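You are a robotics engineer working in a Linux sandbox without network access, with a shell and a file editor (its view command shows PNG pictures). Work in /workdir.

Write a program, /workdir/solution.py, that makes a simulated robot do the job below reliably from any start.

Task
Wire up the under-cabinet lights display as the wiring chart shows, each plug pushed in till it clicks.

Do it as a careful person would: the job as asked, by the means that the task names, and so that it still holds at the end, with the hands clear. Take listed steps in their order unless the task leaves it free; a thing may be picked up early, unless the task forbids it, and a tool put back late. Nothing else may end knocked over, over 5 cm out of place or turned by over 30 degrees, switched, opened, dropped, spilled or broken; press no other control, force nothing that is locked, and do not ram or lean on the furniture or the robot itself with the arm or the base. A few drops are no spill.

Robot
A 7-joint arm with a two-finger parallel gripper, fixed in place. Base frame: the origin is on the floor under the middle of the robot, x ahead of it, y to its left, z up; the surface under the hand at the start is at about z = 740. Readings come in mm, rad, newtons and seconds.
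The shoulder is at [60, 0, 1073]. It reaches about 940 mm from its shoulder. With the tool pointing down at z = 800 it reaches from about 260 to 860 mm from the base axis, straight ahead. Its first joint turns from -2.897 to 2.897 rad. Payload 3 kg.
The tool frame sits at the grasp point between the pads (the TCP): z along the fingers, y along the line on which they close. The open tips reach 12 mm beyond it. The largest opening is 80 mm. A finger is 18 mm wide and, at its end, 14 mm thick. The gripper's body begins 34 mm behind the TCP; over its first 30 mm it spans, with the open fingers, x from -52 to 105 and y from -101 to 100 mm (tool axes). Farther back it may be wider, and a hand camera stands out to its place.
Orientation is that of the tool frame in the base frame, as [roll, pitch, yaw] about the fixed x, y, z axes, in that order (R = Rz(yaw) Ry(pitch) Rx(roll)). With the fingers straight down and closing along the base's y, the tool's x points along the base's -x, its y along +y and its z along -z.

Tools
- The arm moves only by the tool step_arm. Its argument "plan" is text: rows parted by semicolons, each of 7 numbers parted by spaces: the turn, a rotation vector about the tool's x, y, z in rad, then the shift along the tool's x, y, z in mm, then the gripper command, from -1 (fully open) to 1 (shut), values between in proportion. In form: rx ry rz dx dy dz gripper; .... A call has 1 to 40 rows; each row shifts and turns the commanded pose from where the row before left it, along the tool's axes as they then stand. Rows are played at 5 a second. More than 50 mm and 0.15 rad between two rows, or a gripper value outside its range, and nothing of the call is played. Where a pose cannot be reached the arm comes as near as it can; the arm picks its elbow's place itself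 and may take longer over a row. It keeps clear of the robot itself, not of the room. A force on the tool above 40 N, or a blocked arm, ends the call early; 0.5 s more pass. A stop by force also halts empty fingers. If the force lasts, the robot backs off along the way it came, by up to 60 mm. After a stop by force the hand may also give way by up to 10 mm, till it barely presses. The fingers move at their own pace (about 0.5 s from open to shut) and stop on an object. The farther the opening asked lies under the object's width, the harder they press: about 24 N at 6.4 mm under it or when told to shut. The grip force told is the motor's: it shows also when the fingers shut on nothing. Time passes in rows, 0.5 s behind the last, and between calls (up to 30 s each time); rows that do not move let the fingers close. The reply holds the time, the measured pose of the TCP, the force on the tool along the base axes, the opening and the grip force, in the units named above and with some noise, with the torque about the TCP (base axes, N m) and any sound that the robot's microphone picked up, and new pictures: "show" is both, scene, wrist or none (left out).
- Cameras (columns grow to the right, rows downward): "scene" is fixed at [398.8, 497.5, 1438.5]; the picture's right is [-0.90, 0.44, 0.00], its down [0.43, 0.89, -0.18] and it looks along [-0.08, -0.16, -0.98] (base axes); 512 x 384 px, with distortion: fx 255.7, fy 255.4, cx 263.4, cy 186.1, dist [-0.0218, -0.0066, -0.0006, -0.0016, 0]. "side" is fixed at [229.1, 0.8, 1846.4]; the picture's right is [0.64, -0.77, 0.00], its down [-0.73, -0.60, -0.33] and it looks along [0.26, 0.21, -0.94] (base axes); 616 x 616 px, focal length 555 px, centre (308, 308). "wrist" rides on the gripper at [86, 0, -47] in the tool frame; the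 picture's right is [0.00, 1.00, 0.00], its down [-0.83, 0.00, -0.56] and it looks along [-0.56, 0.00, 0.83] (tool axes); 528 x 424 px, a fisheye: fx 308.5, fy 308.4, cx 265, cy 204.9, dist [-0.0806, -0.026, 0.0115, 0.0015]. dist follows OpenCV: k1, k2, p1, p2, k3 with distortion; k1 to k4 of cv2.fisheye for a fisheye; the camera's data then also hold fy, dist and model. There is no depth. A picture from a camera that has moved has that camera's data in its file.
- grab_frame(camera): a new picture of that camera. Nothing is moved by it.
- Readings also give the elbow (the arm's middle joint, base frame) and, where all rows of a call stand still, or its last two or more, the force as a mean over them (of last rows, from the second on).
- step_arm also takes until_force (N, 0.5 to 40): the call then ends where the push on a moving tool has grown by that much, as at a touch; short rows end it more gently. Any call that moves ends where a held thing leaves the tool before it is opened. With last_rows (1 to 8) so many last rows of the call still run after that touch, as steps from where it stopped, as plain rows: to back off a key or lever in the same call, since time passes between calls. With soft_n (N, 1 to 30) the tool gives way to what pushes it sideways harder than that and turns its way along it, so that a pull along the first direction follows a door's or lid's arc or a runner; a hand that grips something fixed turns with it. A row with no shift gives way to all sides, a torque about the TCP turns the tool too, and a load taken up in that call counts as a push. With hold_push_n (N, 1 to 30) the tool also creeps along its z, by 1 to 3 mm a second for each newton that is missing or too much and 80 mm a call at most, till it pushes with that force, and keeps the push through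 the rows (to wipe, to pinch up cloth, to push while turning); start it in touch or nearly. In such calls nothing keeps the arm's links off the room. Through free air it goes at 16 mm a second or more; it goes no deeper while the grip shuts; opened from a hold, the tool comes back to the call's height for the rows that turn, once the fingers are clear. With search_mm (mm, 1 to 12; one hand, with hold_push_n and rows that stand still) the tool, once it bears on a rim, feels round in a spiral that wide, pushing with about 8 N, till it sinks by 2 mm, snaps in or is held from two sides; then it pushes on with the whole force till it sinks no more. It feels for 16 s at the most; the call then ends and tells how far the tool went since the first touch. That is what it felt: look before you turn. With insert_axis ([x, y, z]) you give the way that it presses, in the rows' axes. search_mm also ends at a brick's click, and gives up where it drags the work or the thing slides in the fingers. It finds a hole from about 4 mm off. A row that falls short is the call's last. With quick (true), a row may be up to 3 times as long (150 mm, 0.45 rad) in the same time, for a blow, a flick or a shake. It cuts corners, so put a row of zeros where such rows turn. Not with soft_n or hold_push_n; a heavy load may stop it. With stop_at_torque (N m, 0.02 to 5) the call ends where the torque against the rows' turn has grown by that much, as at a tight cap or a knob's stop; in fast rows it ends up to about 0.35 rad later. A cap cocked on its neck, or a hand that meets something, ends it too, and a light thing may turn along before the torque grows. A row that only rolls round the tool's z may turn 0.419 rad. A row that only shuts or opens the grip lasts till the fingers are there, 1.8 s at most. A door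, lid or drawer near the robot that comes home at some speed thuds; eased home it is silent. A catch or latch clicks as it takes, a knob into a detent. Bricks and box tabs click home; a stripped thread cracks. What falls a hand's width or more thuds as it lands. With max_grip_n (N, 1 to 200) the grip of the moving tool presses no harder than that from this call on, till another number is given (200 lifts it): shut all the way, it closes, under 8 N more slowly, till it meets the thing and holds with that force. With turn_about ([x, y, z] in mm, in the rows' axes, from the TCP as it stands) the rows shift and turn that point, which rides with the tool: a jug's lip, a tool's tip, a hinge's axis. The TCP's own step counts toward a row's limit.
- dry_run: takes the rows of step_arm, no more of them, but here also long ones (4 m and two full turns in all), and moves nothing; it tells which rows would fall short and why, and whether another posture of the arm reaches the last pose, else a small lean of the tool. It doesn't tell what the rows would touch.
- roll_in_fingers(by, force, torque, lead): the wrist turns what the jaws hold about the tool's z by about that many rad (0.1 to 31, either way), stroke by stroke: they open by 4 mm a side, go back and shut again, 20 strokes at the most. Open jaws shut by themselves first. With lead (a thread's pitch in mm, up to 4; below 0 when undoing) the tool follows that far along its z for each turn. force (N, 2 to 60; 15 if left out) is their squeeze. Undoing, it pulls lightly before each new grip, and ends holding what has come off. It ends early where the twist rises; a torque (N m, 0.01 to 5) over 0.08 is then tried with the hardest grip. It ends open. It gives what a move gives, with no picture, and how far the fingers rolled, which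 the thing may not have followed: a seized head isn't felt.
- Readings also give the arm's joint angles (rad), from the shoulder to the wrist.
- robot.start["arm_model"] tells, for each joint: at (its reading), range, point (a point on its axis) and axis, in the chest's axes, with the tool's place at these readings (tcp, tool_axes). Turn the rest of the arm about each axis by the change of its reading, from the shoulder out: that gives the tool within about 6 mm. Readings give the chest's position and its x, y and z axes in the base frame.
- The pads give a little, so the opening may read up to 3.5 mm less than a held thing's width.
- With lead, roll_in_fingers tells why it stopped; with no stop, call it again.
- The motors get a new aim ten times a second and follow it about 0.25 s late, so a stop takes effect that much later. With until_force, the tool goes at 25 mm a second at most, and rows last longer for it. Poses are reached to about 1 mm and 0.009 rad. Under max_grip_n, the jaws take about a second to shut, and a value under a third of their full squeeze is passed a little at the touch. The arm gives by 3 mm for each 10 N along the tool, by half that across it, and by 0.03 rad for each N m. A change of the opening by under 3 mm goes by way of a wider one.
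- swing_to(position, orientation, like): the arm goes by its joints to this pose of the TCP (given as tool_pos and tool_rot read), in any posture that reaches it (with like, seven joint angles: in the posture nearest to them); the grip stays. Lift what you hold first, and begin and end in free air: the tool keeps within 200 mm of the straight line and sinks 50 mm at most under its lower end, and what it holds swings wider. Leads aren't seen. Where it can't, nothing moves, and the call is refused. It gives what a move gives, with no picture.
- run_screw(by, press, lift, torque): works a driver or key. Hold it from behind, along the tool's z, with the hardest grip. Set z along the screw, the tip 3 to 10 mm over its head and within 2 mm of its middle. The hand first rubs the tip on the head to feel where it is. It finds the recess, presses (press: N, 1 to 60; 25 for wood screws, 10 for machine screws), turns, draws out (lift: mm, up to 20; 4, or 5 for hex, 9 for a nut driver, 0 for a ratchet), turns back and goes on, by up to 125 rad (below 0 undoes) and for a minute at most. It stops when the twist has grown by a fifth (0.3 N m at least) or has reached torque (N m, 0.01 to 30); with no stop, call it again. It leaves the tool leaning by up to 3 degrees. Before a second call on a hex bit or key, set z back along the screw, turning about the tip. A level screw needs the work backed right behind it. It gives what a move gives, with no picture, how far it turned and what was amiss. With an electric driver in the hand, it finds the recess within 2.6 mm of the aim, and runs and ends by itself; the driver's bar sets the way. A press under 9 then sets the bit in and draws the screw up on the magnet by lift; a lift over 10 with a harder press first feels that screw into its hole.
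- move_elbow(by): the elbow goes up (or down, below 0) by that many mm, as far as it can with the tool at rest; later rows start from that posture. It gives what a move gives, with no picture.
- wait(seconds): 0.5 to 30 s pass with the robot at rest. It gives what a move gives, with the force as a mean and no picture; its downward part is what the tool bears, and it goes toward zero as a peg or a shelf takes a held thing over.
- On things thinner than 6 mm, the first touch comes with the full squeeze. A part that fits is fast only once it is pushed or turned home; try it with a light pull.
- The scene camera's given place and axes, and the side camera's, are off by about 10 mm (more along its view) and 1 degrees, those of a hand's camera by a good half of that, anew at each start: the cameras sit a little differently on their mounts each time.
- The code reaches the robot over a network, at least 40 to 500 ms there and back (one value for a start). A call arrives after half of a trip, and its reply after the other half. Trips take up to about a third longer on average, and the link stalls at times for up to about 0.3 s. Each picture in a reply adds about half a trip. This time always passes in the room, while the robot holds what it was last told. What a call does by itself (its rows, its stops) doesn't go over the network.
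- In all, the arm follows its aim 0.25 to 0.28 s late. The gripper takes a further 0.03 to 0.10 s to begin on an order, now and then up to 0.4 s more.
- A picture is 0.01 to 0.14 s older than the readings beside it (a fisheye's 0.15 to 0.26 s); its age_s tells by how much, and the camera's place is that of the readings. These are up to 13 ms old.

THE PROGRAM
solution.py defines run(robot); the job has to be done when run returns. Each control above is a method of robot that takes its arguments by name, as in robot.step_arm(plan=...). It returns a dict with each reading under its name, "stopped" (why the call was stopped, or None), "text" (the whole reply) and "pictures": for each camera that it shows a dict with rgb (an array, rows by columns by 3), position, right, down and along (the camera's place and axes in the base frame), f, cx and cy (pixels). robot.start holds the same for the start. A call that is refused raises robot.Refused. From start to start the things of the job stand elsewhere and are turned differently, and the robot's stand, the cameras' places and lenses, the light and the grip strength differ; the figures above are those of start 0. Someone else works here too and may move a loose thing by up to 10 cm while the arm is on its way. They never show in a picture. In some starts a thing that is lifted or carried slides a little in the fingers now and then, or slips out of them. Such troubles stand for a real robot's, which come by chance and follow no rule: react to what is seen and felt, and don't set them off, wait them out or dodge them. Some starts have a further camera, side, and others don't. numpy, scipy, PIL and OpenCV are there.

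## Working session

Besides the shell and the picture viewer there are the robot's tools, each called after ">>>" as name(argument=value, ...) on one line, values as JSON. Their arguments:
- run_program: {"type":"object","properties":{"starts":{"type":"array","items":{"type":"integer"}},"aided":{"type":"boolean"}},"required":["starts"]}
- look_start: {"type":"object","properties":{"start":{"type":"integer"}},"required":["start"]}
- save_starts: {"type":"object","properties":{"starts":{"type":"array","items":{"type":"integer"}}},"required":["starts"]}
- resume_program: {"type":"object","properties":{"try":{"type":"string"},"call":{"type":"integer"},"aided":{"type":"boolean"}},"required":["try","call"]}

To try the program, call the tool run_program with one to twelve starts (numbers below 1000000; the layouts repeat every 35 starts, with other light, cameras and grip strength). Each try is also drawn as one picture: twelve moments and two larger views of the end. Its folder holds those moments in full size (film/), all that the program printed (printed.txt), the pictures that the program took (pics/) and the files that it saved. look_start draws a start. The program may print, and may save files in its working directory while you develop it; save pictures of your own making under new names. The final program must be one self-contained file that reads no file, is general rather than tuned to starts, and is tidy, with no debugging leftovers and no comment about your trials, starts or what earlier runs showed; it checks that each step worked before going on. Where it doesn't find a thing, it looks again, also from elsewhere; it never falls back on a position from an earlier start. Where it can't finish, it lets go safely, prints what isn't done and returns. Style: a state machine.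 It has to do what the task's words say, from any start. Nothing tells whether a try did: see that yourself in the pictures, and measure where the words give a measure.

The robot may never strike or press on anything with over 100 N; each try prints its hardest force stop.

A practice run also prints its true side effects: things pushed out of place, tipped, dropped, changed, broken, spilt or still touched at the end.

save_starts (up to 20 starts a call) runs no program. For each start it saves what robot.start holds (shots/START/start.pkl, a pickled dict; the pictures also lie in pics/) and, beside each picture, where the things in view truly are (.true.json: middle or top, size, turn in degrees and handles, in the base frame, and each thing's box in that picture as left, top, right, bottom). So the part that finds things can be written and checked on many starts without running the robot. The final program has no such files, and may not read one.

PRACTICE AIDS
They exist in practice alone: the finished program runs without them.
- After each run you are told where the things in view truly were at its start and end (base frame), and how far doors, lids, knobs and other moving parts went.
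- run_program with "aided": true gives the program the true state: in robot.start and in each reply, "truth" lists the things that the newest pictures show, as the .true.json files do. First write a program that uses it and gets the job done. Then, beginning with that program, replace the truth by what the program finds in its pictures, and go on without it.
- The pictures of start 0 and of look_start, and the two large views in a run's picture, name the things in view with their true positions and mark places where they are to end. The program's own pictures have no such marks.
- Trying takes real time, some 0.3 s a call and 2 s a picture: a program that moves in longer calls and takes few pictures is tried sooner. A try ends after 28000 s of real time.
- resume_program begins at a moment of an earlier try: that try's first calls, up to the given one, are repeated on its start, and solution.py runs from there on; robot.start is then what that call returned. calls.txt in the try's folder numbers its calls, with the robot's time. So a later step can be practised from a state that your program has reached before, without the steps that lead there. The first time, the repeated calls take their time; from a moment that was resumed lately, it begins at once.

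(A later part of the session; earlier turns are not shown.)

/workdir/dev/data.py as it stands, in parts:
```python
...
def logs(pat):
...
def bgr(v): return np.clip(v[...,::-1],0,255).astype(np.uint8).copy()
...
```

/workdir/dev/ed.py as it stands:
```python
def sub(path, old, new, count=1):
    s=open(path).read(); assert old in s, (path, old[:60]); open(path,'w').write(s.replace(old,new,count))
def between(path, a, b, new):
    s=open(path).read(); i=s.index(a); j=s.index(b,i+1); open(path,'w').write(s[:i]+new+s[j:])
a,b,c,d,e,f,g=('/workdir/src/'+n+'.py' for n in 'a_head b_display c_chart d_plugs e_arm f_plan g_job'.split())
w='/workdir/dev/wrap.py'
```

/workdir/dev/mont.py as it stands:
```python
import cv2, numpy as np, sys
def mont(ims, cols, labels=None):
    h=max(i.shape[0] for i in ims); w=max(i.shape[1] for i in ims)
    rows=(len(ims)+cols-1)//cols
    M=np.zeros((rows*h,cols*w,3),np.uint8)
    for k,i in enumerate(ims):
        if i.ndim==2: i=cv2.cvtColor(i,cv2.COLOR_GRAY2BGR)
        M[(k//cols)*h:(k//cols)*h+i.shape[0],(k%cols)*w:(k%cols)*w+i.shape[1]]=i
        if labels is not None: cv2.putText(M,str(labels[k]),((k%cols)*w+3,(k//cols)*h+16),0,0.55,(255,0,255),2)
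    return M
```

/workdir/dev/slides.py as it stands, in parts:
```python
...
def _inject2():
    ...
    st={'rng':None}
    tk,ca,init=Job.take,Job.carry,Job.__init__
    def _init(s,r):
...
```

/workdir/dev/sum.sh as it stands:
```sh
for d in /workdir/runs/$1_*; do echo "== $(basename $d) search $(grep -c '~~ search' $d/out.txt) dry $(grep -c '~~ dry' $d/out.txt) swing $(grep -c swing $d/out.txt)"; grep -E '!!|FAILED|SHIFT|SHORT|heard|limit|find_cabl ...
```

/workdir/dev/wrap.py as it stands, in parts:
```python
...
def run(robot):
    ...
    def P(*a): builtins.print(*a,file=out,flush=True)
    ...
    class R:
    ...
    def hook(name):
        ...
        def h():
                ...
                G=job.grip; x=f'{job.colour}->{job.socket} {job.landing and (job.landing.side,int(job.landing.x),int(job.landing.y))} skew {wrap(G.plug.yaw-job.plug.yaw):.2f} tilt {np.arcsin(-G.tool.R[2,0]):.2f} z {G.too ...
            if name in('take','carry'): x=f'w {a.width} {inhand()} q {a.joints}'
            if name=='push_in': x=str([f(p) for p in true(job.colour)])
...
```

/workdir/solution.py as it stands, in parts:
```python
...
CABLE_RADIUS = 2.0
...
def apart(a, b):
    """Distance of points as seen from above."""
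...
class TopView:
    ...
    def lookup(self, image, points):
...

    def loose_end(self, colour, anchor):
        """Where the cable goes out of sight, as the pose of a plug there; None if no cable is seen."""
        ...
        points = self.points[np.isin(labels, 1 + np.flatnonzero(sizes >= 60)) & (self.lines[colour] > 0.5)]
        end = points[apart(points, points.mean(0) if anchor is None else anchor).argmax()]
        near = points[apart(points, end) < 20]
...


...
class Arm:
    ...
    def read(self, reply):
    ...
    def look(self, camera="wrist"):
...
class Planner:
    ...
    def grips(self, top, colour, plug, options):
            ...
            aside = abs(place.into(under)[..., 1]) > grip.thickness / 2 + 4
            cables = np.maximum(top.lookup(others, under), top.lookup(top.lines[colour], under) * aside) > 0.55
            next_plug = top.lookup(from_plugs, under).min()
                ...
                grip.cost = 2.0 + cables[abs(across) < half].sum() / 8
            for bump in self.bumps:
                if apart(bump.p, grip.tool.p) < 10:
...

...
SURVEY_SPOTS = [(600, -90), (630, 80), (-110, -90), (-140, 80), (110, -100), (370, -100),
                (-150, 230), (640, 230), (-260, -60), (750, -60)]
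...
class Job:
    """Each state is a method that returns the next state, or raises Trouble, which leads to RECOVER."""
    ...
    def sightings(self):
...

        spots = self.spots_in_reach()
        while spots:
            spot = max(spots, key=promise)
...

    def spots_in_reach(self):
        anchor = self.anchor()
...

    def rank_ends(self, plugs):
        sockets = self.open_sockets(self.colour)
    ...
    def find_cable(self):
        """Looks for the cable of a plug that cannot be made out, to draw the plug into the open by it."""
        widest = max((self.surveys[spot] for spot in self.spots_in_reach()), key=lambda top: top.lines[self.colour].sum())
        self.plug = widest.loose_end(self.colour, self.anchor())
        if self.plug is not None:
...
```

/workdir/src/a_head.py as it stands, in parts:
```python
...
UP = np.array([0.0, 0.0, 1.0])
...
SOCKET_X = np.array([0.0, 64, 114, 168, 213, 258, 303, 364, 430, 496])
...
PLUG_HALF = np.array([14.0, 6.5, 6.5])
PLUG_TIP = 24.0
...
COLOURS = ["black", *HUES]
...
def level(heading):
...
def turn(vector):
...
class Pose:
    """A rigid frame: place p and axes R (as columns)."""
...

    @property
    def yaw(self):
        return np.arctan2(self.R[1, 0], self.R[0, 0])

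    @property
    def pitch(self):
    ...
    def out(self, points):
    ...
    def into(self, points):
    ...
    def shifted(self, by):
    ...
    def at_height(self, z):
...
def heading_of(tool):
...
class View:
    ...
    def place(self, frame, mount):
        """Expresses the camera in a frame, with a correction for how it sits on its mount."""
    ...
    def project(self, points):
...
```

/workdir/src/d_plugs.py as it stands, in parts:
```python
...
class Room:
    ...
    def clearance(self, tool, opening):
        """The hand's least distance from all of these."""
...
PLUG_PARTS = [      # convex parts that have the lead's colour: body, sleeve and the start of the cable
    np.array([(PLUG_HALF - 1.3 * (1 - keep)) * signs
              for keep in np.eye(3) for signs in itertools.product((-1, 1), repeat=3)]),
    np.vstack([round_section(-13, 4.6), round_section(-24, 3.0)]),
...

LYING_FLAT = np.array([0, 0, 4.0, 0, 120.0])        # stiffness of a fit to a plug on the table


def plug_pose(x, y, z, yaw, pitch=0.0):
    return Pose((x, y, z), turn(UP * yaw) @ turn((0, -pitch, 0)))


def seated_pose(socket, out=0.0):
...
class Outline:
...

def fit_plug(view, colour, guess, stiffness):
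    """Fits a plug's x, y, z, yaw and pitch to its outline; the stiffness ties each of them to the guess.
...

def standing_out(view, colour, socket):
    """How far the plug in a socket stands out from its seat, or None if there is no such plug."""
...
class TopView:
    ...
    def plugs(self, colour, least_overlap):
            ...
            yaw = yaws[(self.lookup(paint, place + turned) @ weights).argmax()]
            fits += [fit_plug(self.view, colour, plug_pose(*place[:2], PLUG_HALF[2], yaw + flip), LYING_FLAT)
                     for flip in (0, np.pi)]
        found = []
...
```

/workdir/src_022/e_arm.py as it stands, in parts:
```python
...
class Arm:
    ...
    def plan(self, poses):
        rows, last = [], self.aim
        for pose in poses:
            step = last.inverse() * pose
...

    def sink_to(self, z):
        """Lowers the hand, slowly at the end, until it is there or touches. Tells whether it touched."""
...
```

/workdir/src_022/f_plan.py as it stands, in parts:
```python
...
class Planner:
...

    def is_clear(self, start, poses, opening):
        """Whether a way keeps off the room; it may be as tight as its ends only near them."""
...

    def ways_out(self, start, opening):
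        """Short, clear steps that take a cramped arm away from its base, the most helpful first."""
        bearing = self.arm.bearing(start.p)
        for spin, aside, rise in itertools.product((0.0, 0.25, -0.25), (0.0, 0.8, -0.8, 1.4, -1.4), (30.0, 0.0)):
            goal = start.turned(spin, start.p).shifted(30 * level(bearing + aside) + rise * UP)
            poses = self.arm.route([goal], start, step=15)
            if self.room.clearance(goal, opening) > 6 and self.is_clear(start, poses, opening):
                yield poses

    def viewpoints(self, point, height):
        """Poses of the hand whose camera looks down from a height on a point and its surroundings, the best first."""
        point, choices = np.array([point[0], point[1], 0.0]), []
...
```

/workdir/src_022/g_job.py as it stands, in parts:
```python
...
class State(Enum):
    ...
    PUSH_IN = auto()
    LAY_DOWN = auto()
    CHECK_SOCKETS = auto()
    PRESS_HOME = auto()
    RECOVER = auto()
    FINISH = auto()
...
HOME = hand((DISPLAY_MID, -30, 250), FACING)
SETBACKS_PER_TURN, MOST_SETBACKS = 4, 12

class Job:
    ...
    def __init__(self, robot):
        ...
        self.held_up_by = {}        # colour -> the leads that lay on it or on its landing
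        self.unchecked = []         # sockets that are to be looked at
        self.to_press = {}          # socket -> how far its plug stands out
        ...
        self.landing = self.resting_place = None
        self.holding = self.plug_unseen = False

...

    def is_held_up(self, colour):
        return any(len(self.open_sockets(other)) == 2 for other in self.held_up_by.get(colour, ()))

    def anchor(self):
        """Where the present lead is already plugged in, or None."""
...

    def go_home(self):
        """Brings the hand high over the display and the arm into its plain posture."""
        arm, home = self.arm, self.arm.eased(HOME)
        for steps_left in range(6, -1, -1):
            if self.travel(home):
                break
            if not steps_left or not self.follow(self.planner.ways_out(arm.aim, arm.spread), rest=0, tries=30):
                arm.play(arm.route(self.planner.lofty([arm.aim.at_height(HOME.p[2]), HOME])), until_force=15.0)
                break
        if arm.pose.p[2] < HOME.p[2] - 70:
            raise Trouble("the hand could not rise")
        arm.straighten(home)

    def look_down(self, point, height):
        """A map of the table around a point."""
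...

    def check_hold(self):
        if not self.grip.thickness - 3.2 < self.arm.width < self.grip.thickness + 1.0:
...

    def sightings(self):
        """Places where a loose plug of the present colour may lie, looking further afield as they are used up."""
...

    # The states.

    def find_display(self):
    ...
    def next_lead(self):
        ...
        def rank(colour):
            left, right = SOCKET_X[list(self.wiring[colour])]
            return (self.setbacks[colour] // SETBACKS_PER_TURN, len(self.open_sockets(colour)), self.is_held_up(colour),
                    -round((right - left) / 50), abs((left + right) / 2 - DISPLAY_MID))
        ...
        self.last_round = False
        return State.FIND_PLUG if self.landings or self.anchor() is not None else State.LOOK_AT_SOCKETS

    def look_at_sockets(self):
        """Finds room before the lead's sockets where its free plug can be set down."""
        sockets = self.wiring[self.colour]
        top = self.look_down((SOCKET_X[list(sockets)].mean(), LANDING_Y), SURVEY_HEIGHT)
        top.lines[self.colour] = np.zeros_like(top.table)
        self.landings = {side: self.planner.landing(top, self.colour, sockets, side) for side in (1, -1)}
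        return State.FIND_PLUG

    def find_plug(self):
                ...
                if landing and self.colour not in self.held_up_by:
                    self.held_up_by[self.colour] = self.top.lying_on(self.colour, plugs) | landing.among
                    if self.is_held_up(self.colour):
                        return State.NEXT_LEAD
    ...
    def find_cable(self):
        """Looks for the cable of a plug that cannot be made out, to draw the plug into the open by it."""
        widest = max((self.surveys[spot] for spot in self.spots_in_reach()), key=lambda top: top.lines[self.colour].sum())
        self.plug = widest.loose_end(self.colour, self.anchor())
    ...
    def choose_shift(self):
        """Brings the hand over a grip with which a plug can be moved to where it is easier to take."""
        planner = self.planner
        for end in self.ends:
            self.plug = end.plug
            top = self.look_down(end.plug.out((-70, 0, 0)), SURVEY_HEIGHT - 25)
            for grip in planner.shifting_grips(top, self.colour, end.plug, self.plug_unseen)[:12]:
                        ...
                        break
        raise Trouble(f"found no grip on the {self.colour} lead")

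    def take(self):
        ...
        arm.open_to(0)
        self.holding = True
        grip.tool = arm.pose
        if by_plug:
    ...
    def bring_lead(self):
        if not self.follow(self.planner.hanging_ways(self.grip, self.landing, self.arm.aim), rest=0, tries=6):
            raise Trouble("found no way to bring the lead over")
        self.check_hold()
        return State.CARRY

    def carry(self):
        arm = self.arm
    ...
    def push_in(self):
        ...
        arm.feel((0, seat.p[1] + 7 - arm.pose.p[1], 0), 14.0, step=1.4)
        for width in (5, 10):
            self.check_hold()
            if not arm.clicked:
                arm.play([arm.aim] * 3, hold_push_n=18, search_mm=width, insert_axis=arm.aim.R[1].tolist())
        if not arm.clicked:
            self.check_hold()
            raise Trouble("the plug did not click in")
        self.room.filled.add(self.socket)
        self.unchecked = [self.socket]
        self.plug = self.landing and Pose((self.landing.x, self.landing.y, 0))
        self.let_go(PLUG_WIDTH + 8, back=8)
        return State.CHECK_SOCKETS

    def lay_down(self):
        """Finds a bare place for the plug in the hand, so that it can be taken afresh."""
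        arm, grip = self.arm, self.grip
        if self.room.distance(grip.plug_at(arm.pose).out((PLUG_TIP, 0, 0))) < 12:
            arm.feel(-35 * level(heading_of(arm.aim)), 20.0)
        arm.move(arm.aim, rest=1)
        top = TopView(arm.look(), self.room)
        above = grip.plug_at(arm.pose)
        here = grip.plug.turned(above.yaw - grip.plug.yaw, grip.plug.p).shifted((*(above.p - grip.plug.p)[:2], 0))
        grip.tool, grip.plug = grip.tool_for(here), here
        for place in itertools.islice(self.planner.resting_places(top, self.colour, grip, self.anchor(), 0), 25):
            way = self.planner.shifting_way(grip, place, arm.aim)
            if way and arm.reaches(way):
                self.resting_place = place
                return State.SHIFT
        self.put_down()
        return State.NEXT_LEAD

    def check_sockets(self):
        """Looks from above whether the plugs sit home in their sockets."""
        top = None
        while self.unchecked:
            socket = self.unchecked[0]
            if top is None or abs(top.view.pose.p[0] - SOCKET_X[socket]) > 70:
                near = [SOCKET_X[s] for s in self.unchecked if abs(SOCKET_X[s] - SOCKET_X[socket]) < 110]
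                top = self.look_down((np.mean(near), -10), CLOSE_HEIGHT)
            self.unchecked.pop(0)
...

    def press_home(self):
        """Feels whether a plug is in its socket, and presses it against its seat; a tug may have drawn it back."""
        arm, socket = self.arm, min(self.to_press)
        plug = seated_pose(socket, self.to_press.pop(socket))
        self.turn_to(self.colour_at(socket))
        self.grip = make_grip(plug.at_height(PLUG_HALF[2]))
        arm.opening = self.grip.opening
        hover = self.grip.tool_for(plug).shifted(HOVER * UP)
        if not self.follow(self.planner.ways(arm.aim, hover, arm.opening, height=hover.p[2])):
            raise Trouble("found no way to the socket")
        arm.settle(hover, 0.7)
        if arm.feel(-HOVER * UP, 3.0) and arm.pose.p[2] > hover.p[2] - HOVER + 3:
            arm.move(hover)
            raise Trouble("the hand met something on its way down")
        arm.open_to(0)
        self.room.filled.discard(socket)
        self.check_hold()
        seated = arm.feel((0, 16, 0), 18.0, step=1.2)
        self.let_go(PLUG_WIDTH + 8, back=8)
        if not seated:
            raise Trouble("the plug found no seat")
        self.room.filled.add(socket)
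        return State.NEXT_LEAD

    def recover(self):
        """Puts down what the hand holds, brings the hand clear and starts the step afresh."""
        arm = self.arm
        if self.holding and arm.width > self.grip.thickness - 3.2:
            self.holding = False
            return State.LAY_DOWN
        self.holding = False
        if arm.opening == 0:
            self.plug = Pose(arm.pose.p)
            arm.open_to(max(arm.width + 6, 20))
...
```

```bash
cd /workdir; PYTHONPATH=dev python3 - <<'E'
from ed import *
between(f,'    def ways_out(','    def viewpoints(','''    def ways_out(self, start, opening):
        """Short, clear steps that take a cramped arm up or away from its base, the most helpful first."""
        bearing = self.arm.bearing(start.p)
        shifts = [np.zeros(3)] + [30 * level(bearing + aside) for aside in (0.0, 0.8, -0.8, 1.4, -1.4)]
        leans = [np.zeros(3)] + [0.2 * level(bearing + axis) for axis in np.pi * np.array([-0.5, 0.5, 0, 1])]
        for rise, shift, lean in itertools.product((30.0, 0.0), shifts, leans):
            poses = self.arm.route([Pose(start.p + shift + rise * UP, turn(lean) @ start.R)], start, step=15)
            if (rise or shift.any()) and self.is_clear(start, poses, opening, tight_end=False):
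                yield poses

''')
between(f,'    def is_clear(','        for pose in poses:','''    def is_clear(self, start, poses, opening, tight_end=True):
        """Whether a way keeps off the room; it may be as tight as its ends only near them."""
        ends = [(end, self.room.clearance(end, opening)) for end in [start] + poses[-1:] * tight_end]
''')
between(g,'    def go_home(','    def look_down(','''    def go_home(self):
        """Brings the hand high over the display and the arm into its plain posture."""
        arm, home = self.arm, self.arm.eased(HOME)
        for _ in range(10):
            if self.travel(home) or arm.pose.p[2] > SWING_Z:
                return arm.straighten(home)
            if not self.follow(self.planner.ways_out(arm.aim, arm.spread), rest=0, tries=None):
                arm.feel(30 * UP, 15.0)
        raise Trouble("the hand could not rise")

''')
sub(g,"SETBACKS_PER_TURN, MOST","SWING_Z = 190.0     # from this height on the arm has room to change its posture\nSETBACKS_PER_TURN, MOST")
sub(d,'''def standing_out(''','''def fit_held_plug(view, colour, expected):
    """Fits the plug between the fingers, which may have slid or pitched. Returns the overlap and the pose."""
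    outline = Outline(view, colour, expected, margin=14.0)
    slides = [expected * plug_pose(0, 0, z, 0, pitch) for z in np.arange(-9, 9.1, 3) for pitch in np.arange(-0.6, 0.7, 0.2)]
    slides.sort(key=outline.overlap, reverse=True)
    return max((fit_plug(view, colour, slid, IN_FINGERS) for slid in [expected] + slides[:3]), key=lambda fit: fit[0])


def standing_out(''')
sub(d,'''a plug on the table
''','''a plug on the table
IN_FINGERS = np.array([0.5, 0.2, 0.2, 60.0, 3.0])   # and to one that is held before a socket
''')
E
cat > dev/t7.py <<'E'
import sys; sys.path.insert(0,'/workdir/dev')
from data import *
ims=[];lab=[];rows=[]
for pat in sys.argv[1].split(','):
 for L in logs(pat+'_*'):
  for k,(t,r,v) in enumerate(L['V']):
    if not t.startswith(('carry','check_grip')) or not r.get('truth'): continue
    c=t.split()[1]; e=Pose(*L['held'][k])
    T=[plug_pose(*L['Dp'].into(x['centre']),np.radians(x['yaw']+90)-L['Dp'].yaw,np.radians(x['tilt']-90)) for x in r['truth'] if x['name']==f'{c} plug']
    T=min(T,key=lambda p:np.linalg.norm(p.p-e.p)); t0=time.time()
    ov,s=fit_held_plug(v,c,e); tip=(24,0,0)
    d0=T.out(tip)-e.out(tip); d1=T.out(tip)-s.out(tip)
    rows.append((c,ov,*d0,np.degrees(T.pitch-e.pitch),*d1,np.degrees(T.pitch-s.pitch)))
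    bad=abs(d1[2])>float(sys.argv[2]) or abs(T.pitch-s.pitch)>.1
    if bad:
        print(L['start'],k,c,'ov %.2f'%ov,'true tip',d0.round(1),'%.0f'%np.degrees(T.pitch-e.pitch),' left',d1.round(1),'%.0f'%np.degrees(T.pitch-s.pitch),'%.1fs'%(time.time()-t0))
        S=3; im=cv2.resize(bgr(v.rgb),None,fx=S,fy=S,interpolation=cv2.INTER_CUBIC)
        for P,col in((T,(0,255,0)),(s,(255,0,255))):
            for part in PLUG_PARTS: cv2.polylines(im,[cv2.convexHull(((v.project(P.out(part))+.5)*S).astype(np.int32))],True,col,1)
        ims.append(np.ascontiguousarray(im[235*S:424*S,220*S:310*S][::-1,::-1])); lab.append(f"{L['start']}:{k}")
for c in COLOURS:
    A=np.array([r[1:] for r in rows if r[0]==c]); print(c,len(A),'ov',np.median(A[:,0]).round(2),'left mean',np.median(A[:,5:],0),'mad',np.median(abs(A[:,5:]-np.median(A[:,5:],0)),0))
if ims: cv2.imwrite('/workdir/v/a.png',mont(ims[:12],6,lab[:12]))
E
python3 dev/t7.py 023 1.5
```

```text
44 19 red ov 0.96 true tip [0.  1.8 1. ] 9  left [ 0.6 -2.8  2.9] 0 0.4s
44 23 red ov 0.94 true tip [-0.2 -0.7 -0.8] -1  left [ 0.6 -3.   2.3] -1 0.3s
44 29 blue ov 0.96 true tip [ 0.2 -3.  -0.1] 2  left [ 0.9 -4.8  2.9] 0 0.3s
44 33 blue ov 0.77 true tip [ -0.5   3.6 -18.2] -22  left [-0.7 -6.5  3.9] -9 0.4s
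44 37 blue ov 0.85 true tip [-0.2  0.3 -0.1] -1  left [ -0.2 -14.7   7.3] -4 0.4s
44 45 yellow ov 0.84 true tip [ 0.6 -2.1 -7.8] -10  left [ 1.  -7.8  8.2] -1 0.4s
44 49 yellow ov 0.81 true tip [ 0.2 -0.  -2.2] -10  left [ 0.  -7.7 -5.2] -62 0.4s
44 69 green ov 0.85 true tip [-0.1  4.2  0.6] 2  left [ 2.1 -9.6  4.5] -5 0.4s
44 74 green ov 0.90 true tip [-0.2  2.9 -0.8] -0  left [ 0.9 -8.5  3.2] -5 0.3s
44 81 yellow ov 0.82 true tip [ 0.1  0.4 -8.5] -17  left [ -0.6 -11.1   3.8] -17 0.3s
44 86 yellow ov 0.86 true tip [ 0.4 -0.8  3.2] 11  left [ 1.  -7.5 19.7] 18 0.4s
44 90 yellow ov 0.83 true tip [ 0.5  0.1 -1.4] -4  left [ 1.1 -9.2  8.3] -3 0.4s
44 94 yellow ov 0.75 true tip [ 0.6  4.1 -1.5] -9  left [-1.1  2.4 -2.2] -11 0.3s
46 26 red ov 0.89 true tip [0.1 3.2 0.9] 5  left [-1.3 -7.2  2.6] -2 0.4s
46 32 blue ov 0.90 true tip [-0.1  0.9 -1.2] -1  left [-1.  -7.7  0.4] -6 0.4s
46 36 blue ov 0.87 true tip [-0.1 -1.2 -0.3] 0  left [ -0.5 -10.9   2.9] -5 0.3s
46 44 yellow ov 0.86 true tip [-0.6  0.3 -0.3] 3  left [-1.  -5.6  5.8] 2 0.4s
46 48 yellow ov 0.82 true tip [-0.2  4.2  0.3] 3  left [ -0.7 -11.   11.6] 2 0.4s
46 54 green ov 0.93 true tip [-0.1 -1.   0.8] 4  left [-0.9 -5.7  2.2] -1 0.3s
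46 59 green ov 0.84 true tip [0.2 1.4 0.6] 1  left [  0.9 -13.8   8.7] -3 0.4s
46 66 black ov 0.00 true tip [-0.1 -4.7  0.8] 13  left [-0.1 -4.7  0.8] 13 0.1s
51 18 red ov 0.92 true tip [-0.7 -1.1  0.5] 0  left [ 1.1 -6.7  3.6] -2 0.4s
51 22 red ov 0.81 true tip [  0.3  -1.4 -13. ] -18  left [ 1.4 -6.9  2.5] -8 0.4s
51 26 red ov 0.95 true tip [-0.8 -0.1  0.5] 1  left [ 1.1 -3.3  1.8] -1 0.3s
51 33 blue ov 0.96 true tip [ 0.2 -1.2 -1.7] -0  left [ 1.2 -5.7  3.7] -0 0.4s
51 37 blue ov 0.93 true tip [ 0.5 -0.3 -0.2] 1  left [ 1.5 -8.5  3.7] -2 0.4s
51 44 yellow ov 0.80 true tip [-0.   3.2  0.8] 2  left [ 2.2 -6.5  1.8] -6 0.4s
51 48 yellow ov 0.83 true tip [-0.1  0.2  0.3] 0  left [ -0.3 -17.3   8.2] -26 0.4s
51 54 green ov 0.90 true tip [0.3 4.7 6.7] 9  left [ 2.8 -5.4  2.9] -3 0.4s
51 58 green ov 0.82 true tip [-0.7  1.8 -7.9] -10  left [  0.6 -13.2   3.1] -11 0.4s
51 70 black ov 0.00 true tip [ 0.6  3.6 -6.9] -8  left [ 0.6  3.6 -6.9] -8 0.1s
51 74 black ov 0.00 true tip [0.1 0.9 3.2] 10  left [0.1 0.9 3.2] 10 0.1s
57 18 red ov 0.91 true tip [-0.5  1.3 -0.1] -0  left [-1.1 -6.2  2.9] -3 0.4s
57 29 blue ov 0.97 true tip [ 0.4 -2.1  3.7] 11  left [-0.3 -5.2  3.2] -1 0.4s
57 33 blue ov 0.96 true tip [ 0.3 -1.3 -0. ] 1  left [-0.3 -5.5  2.8] -1 0.3s
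57 41 yellow ov 0.66 true tip [  0.2   6.3 -14.2] -16  left [ 3.1 -6.6  1.9] -16 0.3s
57 45 yellow ov 0.75 true tip [ 0.  -0.5 -2.7] -14  left [ 3.3 -1.3 -6.2] -22 0.2s
57 54 black ov 0.00 true tip [0.5 1.5 6.2] 18  left [0.5 1.5 6.2] 18 0.1s
57 62 black ov 0.00 true tip [ 0.5 -0.6 -9.6] -15  left [ 0.5 -0.6 -9.6] -15 0.1s
57 68 green ov 0.75 true tip [  0.2   4.9 -17.5] -20  left [ 1.2 -6.2  4.2] -8 0.3s
57 72 green ov 0.74 true tip [ 0.8 -1.4 -4.1] -20  left [ 4.  -3.4 -6.8] -26 0.3s
57 84 yellow ov 0.76 true tip [-0.4 -1.1 -0.6] -13  left [  3.4 -10.1  -3.4] -25 0.3s
black 11 ov 0.0 left mean [0.4  0.41 0.78 1.08] mad [0.11 1.01 1.3  3.18]
red 10 ov 0.93 left mean [-0.15 -4.56  2.38 -2.08] mad [1.06 1.87 0.57 1.13]
yellow 13 ov 0.82 left mean [  0.96  -7.65   3.81 -11.48] mad [ 1.58  2.1   4.51 10.63]
green 8 ov 0.85 left mean [ 1.04 -7.33  3.15 -5.03] mad [0.73 2.12 1.02 2.93]
blue 9 ov 0.93 left mean [-0.26 -6.48  3.19 -1.83] mad [0.4  1.3  0.49 1.83]
```

View /workdir/v/a.png

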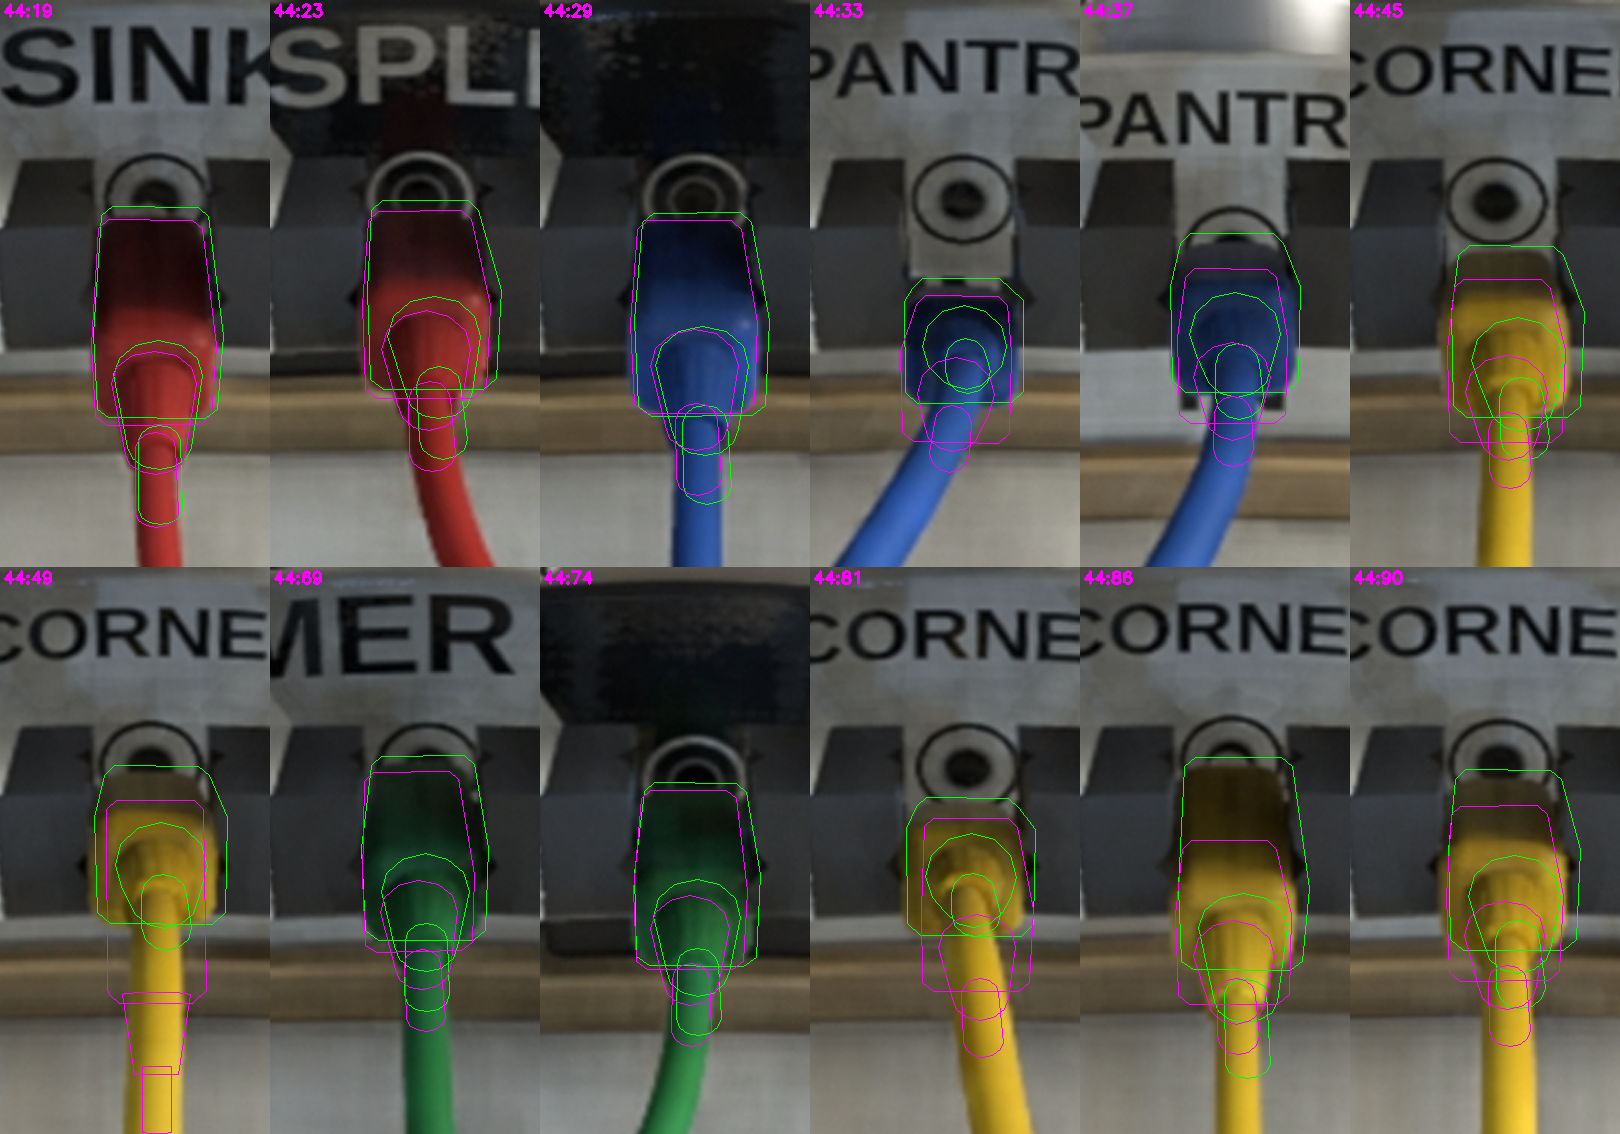

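```bash
cd /workdir; PYTHONPATH=dev python3 - <<'E'
from ed import *
between(d,'def fit_plug(','def standing_out(','''def fit_plug(view, colour, guess):
    """Fits a plug that lies on the table to its outline. Returns the overlap and the pose."""
    x = np.array([*guess.p[:2], PLUG_HALF[2], guess.yaw, 0.0])
    for margin, softness in ((7.0, 1.2), (4.0, 0.0)):
        outline = Outline(view, colour, plug_pose(*x), margin)
        if outline.visible < 0.45:
            return 0.0, guess

        def errors(trial):
            off = outline.cover(plug_pose(*trial), softness) - outline.paint
            return np.r_[off, 4 * (trial[2] - PLUG_HALF[2]), 120 * trial[4]]

        x = least_squares(errors, x, x_scale=(1, 1, 1, 0.05, 0.05), max_nfev=12, ftol=1e-3).x
    return outline.overlap(plug_pose(*x)), plug_pose(*x)


''')
sub(d,"fit_plug(self.view, colour, plug_pose(*place[:2], PLUG_HALF[2], yaw + flip), LYING_FLAT)\n                     for flip in (0, np.pi)]","fit_plug(self.view, colour, plug_pose(*place, yaw + flip)) for flip in (0, np.pi)]")
between(d,'LYING_FLAT =','\n\ndef plug_pose','')
sub(a,'''    @property
    def pitch(self):
        return np.arcsin(self.R[2, 0])

''','')
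sub(g,"    LAY_DOWN = auto()","    BACK_OUT = auto()\n    SQUARE_UP = auto()\n    LAY_DOWN = auto()")
sub(g,"self.holding = self.plug_unseen = False","self.holding = self.plug_unseen = self.squared = False")
between(g,'    def check_hold(','    def sightings(','''    def has_hold(self):
        return self.grip.thickness - 3.2 < self.arm.width < self.grip.thickness + 1.0

    def check_hold(self):
        if not self.has_hold():
            self.holding = False
            raise Trouble("the fingers do not hold the lead as they should")

''')
sub(g,"        self.holding = True\n","        self.holding, self.squared = True, False\n")
between(g,'        for width in (5, 10):','    def lay_down(','''        for width in (5, 10):
            if self.has_hold() and not arm.clicked:
                arm.press((0, 1, 0), 18, [arm.aim] * 3, search_mm=width)
        self.plug = self.landing and Pose((self.landing.x, self.landing.y, 0))
        if not arm.clicked:
            return State.BACK_OUT
        self.room.filled.add(self.socket)
        self.unchecked = [self.socket]
        self.let_go(PLUG_WIDTH + 8, back=8)
        return State.CHECK_SOCKETS

    def back_out(self):
        """Draws back a plug that did not click; one that may be part of the way in is left to be pressed home."""
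        arm = self.arm
        self.setbacks[self.colour] += 1
        arm.move(arm.aim.shifted((0, -2.5, 0)))
        if arm.feel((0, -20, 0), 6.0, step=2.0) or not self.has_hold():
            self.to_press[self.socket] = 5.0
            self.let_go(PLUG_WIDTH + 8, back=8)
            return State.NEXT_LEAD
        return State.LAY_DOWN if self.squared else State.SQUARE_UP

    def square_up(self):
        """Draws the held plug a little way over the table, which sets it level if it has turned in the fingers."""
        arm, grip = self.arm, self.grip
        self.squared = True
        spots = (grip.tool_for(seated_pose(self.socket, out).at_height(PLUG_HALF[2])) for out in itertools.count(30, 3))
        spot = next(spot for spot in spots if self.room.clearance(spot, PLUG_WIDTH) > 6)
        arm.settle(spot.at_height(arm.pose.p[2]), 1.5)
        arm.feel((spot.p[2] - 6 - arm.pose.p[2]) * UP, 3.0)
        arm.press(-UP, 10, arm.route([arm.aim.shifted((0, y, 0)) for y in (-24, -16)], step=2))
        self.check_hold()
        if arm.pose.p[2] > spot.p[2] + 6:
            raise Trouble("the plug does not lie flat")
        grip.tool = grip.tool.at_height(arm.pose.p[2])
        arm.move(arm.aim.shifted(HOVER * UP), step=12)
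        return State.CARRY

''')
sub(g,'''            arm.feel(-35 * level(heading_of(arm.aim)), 20.0)
        arm.move(arm.aim, rest=1)''','''            arm.feel(-20 * level(heading_of(arm.aim)), 20.0)
        arm.move(arm.aim, rest=1)''')
sub(g,"out((PLUG_TIP, 0, 0))) < 12:","out((PLUG_TIP, 0, 0))) < 25:")
between(g,'        self.room.filled.discard(socket)','        self.room.filled.add(socket)','''        arm.clicked = socket in self.room.filled
        self.room.filled.discard(socket)
        self.check_hold()
        seated = arm.feel((0, 16, 0), 18.0, step=1.2) and arm.clicked
        self.let_go(PLUG_WIDTH + 8, back=8)
        if not seated:
            raise Trouble("the plug found no seat")
''')
sub(e,'''    def sink_to(''','''    def press(self, direction, force, poses, **options):
        """Goes through the poses while pushing in a direction."""
        self.play(poses, hold_push_n=force, insert_axis=(direction @ self.aim.R).tolist(), **options)

    def sink_to(''')
sub(w,"if name in('take','carry'):","if name in('take','carry','back_out','square_up'):")
E
sed -i '/if r is State.PUSH_IN: s.arm.look()/s/.*/        if r is State.PUSH_IN: s.arm.look()/' dev/slides.py
grep -n -A28 'def press_home' src/g_job.py | tail -14
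```

```text
505-        arm.clicked = socket in self.room.filled
506-        self.room.filled.discard(socket)
507-        self.check_hold()
508-        seated = arm.feel((0, 16, 0), 18.0, step=1.2) and arm.clicked
509-        self.let_go(PLUG_WIDTH + 8, back=8)
510-        if not seated:
511-            raise Trouble("the plug found no seat")
512-        self.room.filled.add(socket)
513-        return State.NEXT_LEAD
514-
515-    def recover(self):
516-        """Puts down what the hand holds, brings the hand clear and starts the step afresh."""
517-        arm = self.arm
518-        if self.holding and arm.width > self.grip.thickness - 3.2:
```

```bash
cd /workdir; PYTHONPATH=dev python3 - <<'E'
from ed import *
sub(g,'''            self.to_press[self.socket] = 5.0
            self.let_go(PLUG_WIDTH + 8, back=8)
            return State.NEXT_LEAD
''','''            self.to_press[self.socket] = 0.0
            return State.LEAVE_PLUG
''')
sub(g,'''        self.plug = self.landing and Pose((self.landing.x, self.landing.y, 0))
        if not arm.clicked:
            return State.BACK_OUT
        self.room.filled.add(self.socket)
        self.unchecked = [self.socket]
''','''        if not arm.clicked:
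            return State.BACK_OUT
        self.room.filled.add(self.socket)
        return State.LEAVE_PLUG

    def leave_plug(self):
        self.plug = self.landing and Pose((self.landing.x, self.landing.y, 0))
        self.unchecked, self.shifts = [self.socket], 0
''')
sub(g,"    BACK_OUT = auto()","    LEAVE_PLUG = auto()\n    BACK_OUT = auto()")
sub(g,"    RECOVER = auto()","    UNPLUG = auto()\n    RECOVER = auto()")
between(g,'    def press_home(','    def recover(','''    def press_home(self):
        """Feels whether a plug is in its socket, and presses it against its seat; a tug may have drawn it back."""
        arm, socket = self.arm, min(self.to_press)
        self.turn_to(self.colour_at(socket))
        arm.clicked = socket in self.room.filled
        self.grasp_in_socket(socket, self.to_press.pop(socket))
        seated = arm.feel((0, 16, 0), 18.0, step=1.2)
        if seated and not arm.clicked:
            arm.press((0, 1, 0), 18, [arm.aim] * 3, search_mm=3)
        self.let_go(PLUG_WIDTH + 8, back=8)
        if not seated:
            raise Trouble("the plug found no seat")
        self.room.filled.add(socket)
        return State.NEXT_LEAD

    def unplug(self):
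        """Draws a lead's one seated plug again, to set down afresh a free plug that cannot be taken."""
        arm = self.arm
        socket = next(s for s in self.wiring[self.colour] if s in self.room.filled)
        self.setbacks[self.colour] += 1
        self.plan_landings()
        self.landing = self.landings[self.sides[socket]]
        self.socket = self.landing.socket
        self.grasp_in_socket(socket, 0.0)
        if arm.feel((0, -STAND_OFF, 0), 25.0, step=1.5):
            self.to_press[socket] = 0.0
            raise Trouble("the plug does not come out")
        self.holding, self.squared = True, False
        arm.move(arm.aim.shifted((0, -25, 0)), step=8)
        self.check_hold()
        return State.BRING_LEAD

''')
sub(g,'''    # The states.
''','''    def grasp_in_socket(self, socket, out):
        """Shuts the fingers on the plug in a socket, which then counts as open till the plug is known to be home."""
        arm, plug = self.arm, seated_pose(socket, out)
        self.grip = make_grip(plug.at_height(PLUG_HALF[2]))
        arm.opening = self.grip.opening
        hover = self.grip.tool_for(plug).shifted(HOVER * UP)
        if not self.follow(self.planner.ways(arm.aim, hover, arm.opening, height=hover.p[2])):
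            raise Trouble("found no way to the socket")
        arm.settle(hover, 0.7)
        if arm.feel(-HOVER * UP, 3.0) and arm.pose.p[2] > hover.p[2] - HOVER + 3:
            arm.move(hover)
            raise Trouble("the hand met something on its way down")
        arm.open_to(0)
        self.room.filled.discard(socket)
        self.check_hold()

    def plan_landings(self):
        sockets = self.wiring[self.colour]
        top = self.look_down((SOCKET_X[list(sockets)].mean(), LANDING_Y), SURVEY_HEIGHT)
        top.lines[self.colour] = np.zeros_like(top.table)
        self.landings = {side: self.planner.landing(top, self.colour, sockets, side) for side in (1, -1)}

    # The states.
''')
between(g,'''        sockets = self.wiring[self.colour]
        top = self.look_down((SOCKET_X[list(sockets)].mean(), LANDING_Y), SURVEY_HEIGHT)
        top.lines[self.colour] = np.zeros_like(top.table)
        self.landings = {side: self.planner.landing(top, self.colour, sockets, side) for side in (1, -1)}
        return State.FIND_PLUG''','        return State.FIND_PLUG\n','        self.plan_landings()\n')
sub(g,'''            raise Trouble("found no way to bring the lead over")
        self.check_hold()
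''','''            raise Trouble("found no way to bring the lead over")
        self.check_hold()
        for socket in self.wiring[self.colour]:
            self.sides[socket] = self.landing.side * (1 if socket == self.socket else -1)
''')
sub(g,'''        self.unchecked = []  ''','''        self.sides = {}             # socket -> the side of its plug on which the lead's loop lies
        self.shifts = 0             # how often a plug has been moved since one last went in
        self.unchecked = []  ''')
sub(g,'''        planner = self.planner
        for end in self.ends:
            self.plug = end.plug
''','''        planner, plugged = self.planner, self.anchor() is not None
        if plugged and self.shifts >= MOST_SHIFTS:
            return State.UNPLUG
        self.shifts += 1
        for end in self.ends:
            self.plug = end.plug
''')
sub(g,'''        raise Trouble(f"found no grip on the {self.colour} lead")''','''        if plugged:
            return State.UNPLUG
        raise Trouble(f"found no grip on the {self.colour} lead")''')
sub(g,'''        widest = max((self.surveys''','''        if self.anchor() is not None:
            return State.UNPLUG
        widest = max((self.surveys''')
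sub(g,"SETBACKS_PER_TURN, MOST_SETBACKS = 4, 12","SETBACKS_PER_TURN, MOST_SETBACKS, MOST_SHIFTS = 5, 20, 3")
sub(g,'''            return (self.setbacks[colour] // SETBACKS_PER_TURN, len(self.open_sockets(colour)), self.is_held_up(colour),''','''            return (len(self.open_sockets(colour)), self.setbacks[colour] // SETBACKS_PER_TURN, self.hold_up(colour),''')
between(g,'    def is_held_up(','    def anchor(','''    def hold_up(self, colour):
        """2 while a loose lead lies on this one, 1 while one lies on its landing, else 0."""
        return max((weight for other, weight in self.held_up_by.get(colour, {}).items()
                    if len(self.open_sockets(other)) == 2), default=0)

''')
sub(g,'''                    self.held_up_by[self.colour] = self.top.lying_on(self.colour, plugs) | landing.among
                    if self.is_held_up(self.colour):''','''                    above = self.top.lying_on(self.colour, plugs)
                    self.held_up_by[self.colour] = {other: 1 + (other in above) for other in above | landing.among}
                    if self.hold_up(self.colour):''')
E
s(){ tr -s ' ' | sed -E "s/ (q )?\[[-0-9. ]+\]$//; s/\.[0-9]([ |)])/\1/g; s/'//g; s/\[[0-9]+s\] //" | cut -c1-160; }; grep -v '~~' runs/019_start24/out.txt | grep -m1 -B4 -A8 'find_cable' | s;  grep -v '~~' runs/019_start24/out.txt | tail -8 | s
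```

```text
995 v98 press_home 
1005 v98 press_home 
1017 v98 press_home 
1028 v98 press_home 
1040 v98 press_home 
 swing
1044 v98 finish 
!! Not done: still to be plugged in are 1 of the red leads plugs.
```

```bash
cd /workdir; s(){ tr -s ' ' | sed -E "s/ (q )?\[[-0-9. ]+\]$//; s/\.[0-9]([ |)])/\1/g; s/'//g; s/\[[0-9]+s\] //" | cut -c1-160; }; grep -l find_cable runs/019*/out.txt; for r in $(grep -l find_cable runs/019*/out.txt); do grep -v '~~' $r | grep -m1 -B3 -A4 'find_cable' | s; echo; done
```

```text
runs/019_start32/out.txt
775 v79 push_in [(114 -13 44|90 1), (168 -14 43|90 3)]
783 v81 look_at_sockets [(8, 1, 565, 11), (8, -1, 215, 14)]
862 v94 find_plug red None {blue} FIND_CABLE
871 v95 find_cable (775 -27 6|14 0)
875 v96 choose_shift FAILED red at (675 -1 161|-56 29) 80 [(600 -88 5|167 0), (589 -77 8|-74 -12)]
!! CHOOSE_SHIFT: found no grip on the red lead
 swing
880 v96 recover 
```

```bash
cd /workdir; s(){ tr -s ' ' | sed -E "s/ (q )?\[[-0-9. ]+\]$//; s/\.[0-9]([ |)])/\1/g; s/'//g; s/\[[0-9]+s\] //" | cut -c1-160; }; grep -v '~~' runs/019_start32/out.txt | grep -A12 '^880' | s; python3 dev/v.py 3 019_start32:82,95,96
```

```text
880 v96 recover 
972 v113 find_plug red (775 -27 6|14 0) {blue} FIND_CABLE err (-183 -17 -0|153 0)
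978 v114 find_cable (628 -99 6|-71 0)
982 v115 choose_shift FAILED red at (603 17 161|-90 29) 80 [(600 -88 5|167 0), (589 -77 8|-74 -12)]
!! CHOOSE_SHIFT: found no grip on the red lead
 swing
988 v115 recover 
1069 v131 find_plug red (628 -99 6|-71 0) {blue} FIND_CABLE err (-20 -22 -0|-122 0)
1074 v132 find_cable (625 -50 6|78 0)
1079 v133 choose_shift FAILED red at (610 -67 160|-90 29) 80 [(600 -88 5|167 0), (589 -77 8|-74 -12)]
!! CHOOSE_SHIFT: found no grip on the red lead
 swing
1084 v133 recover 
```

View /workdir/v/a.png

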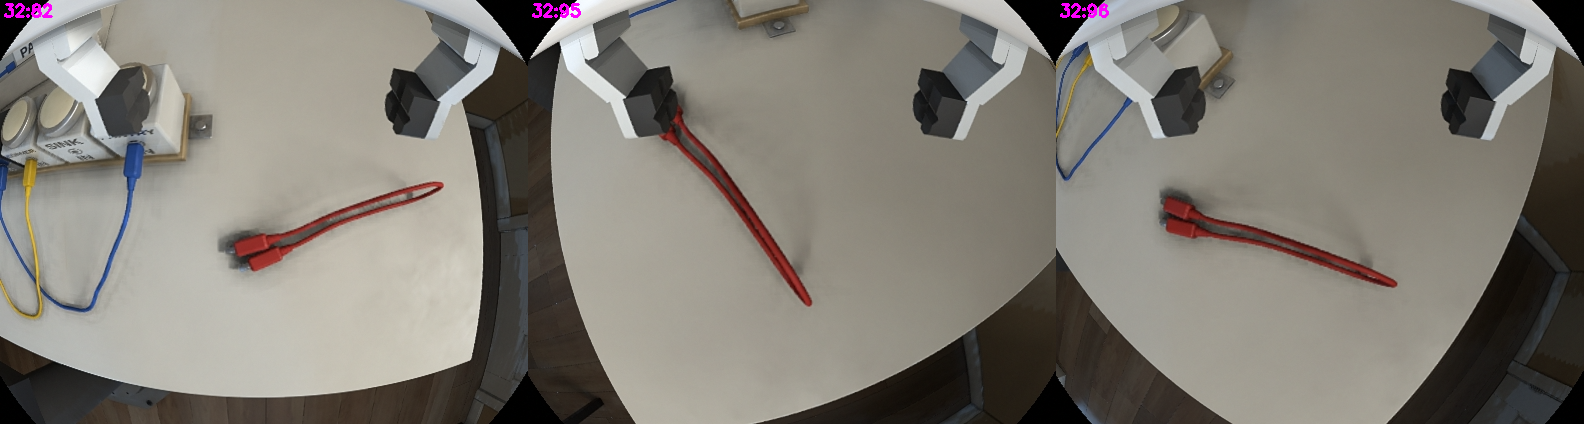

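```bash
cd /workdir; PYTHONPATH=dev python3 - <<'E'
from ed import *
between(f,'            cables = np.maximum(top.lookup(others','            for bump in self.bumps','''            foreign = top.lookup(others, under) > 0.55
            cables = foreign | (top.lookup(top.lines[colour], under) * aside > 0.55)
            next_plug = top.lookup(from_plugs, under).min()
            strain = max(self.arm.strain(grip.tool), self.arm.strain(grip.tool.shifted(HOVER * UP)))
            if strain > 1 or next_plug < 1 or (handle and foreign.sum() > 12):
                continue
            if cables.sum() > 12 and handle:
                grip.cost = 10.0 + cables[abs(across) > half].sum() / 8
            elif cables.sum() > 12:
                grip = make_grip(plug, handle, skew, tilt, 2 * CABLE_RADIUS + 1, reverse)
                grip.cost = 2.0 + cables[abs(across) < half].sum() / 8
''')
sub(g,"< self.arm.width < self.grip.thickness + 1.0","< self.arm.width < max(self.grip.thickness, 4 * CABLE_RADIUS) + 1.0")
sub(d,"def loose_end(self, colour, anchor):","def loose_end(self, colour):")
sub(d,"points.mean(0) if anchor is None else anchor).argmax()","points.mean(0)).argmax()")
sub(g,"loose_end(self.colour, self.anchor())","loose_end(self.colour)",2)
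sub(g,"widest = max((self.surveys[spot] for spot in self.spots_in_reach()), key=","widest = max(self.surveys.values(), key=")
between(g,'    def spots_in_reach(','    def rank_ends(','')
sub(g,"        spots = self.spots_in_reach()\n","        spots = [spot for spot in SURVEY_SPOTS if anchor is None or apart(spot, anchor) < 400]\n")
E
cat > dev/sum.sh <<'E'
for d in /workdir/runs/$1_*; do echo "== $(basename $d) search $(grep -c '~~ search' $d/out.txt) dry $(grep -c '~~ dry' $d/out.txt) swing $(grep -c swing $d/out.txt) $(tail -1 $d/out.txt | cut -c1-70)"; grep -E '!!|SHIFT|SHORT|heard|limit|find_cable|lay_down|back_out|square_up|unplug|~~ stopped' $d/out.txt | grep -vE 'Done: all|Not done|it sank and bears|INJECTED slide' | tr -s ' ' | sed -E "s/ (q )?\[[-0-9. ]+\]$//; s/\.[0-9]([ |)])/\1/g; s/'//g; s/\[[0-9]+s\] //" | cut -c1-${2:-170} | head -${3:-25}; done
E
PYTHONPATH=dev python3 - <<'E'
from ed import *
sub('/workdir/dev/slides.py',"    Job.take,Job.carry","    bo=Job.back_out\n    def _bo(s):\n        r=bo(s); s.arm.look(); return r\n    Job.back_out=_bo\n    Job.take,Job.carry")
sub(w,"('take','carry','back_out','square_up')","('take','carry','back_out')")
E
cat src/*.py dev/slides.py dev/wrap.py > solution.py; python3 -m pyflakes solution.py 2>&1 | head -5; python3 -c "import ast;ast.parse(open('solution.py').read())"
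```

```text
python3.13: No module named pyflakes
```

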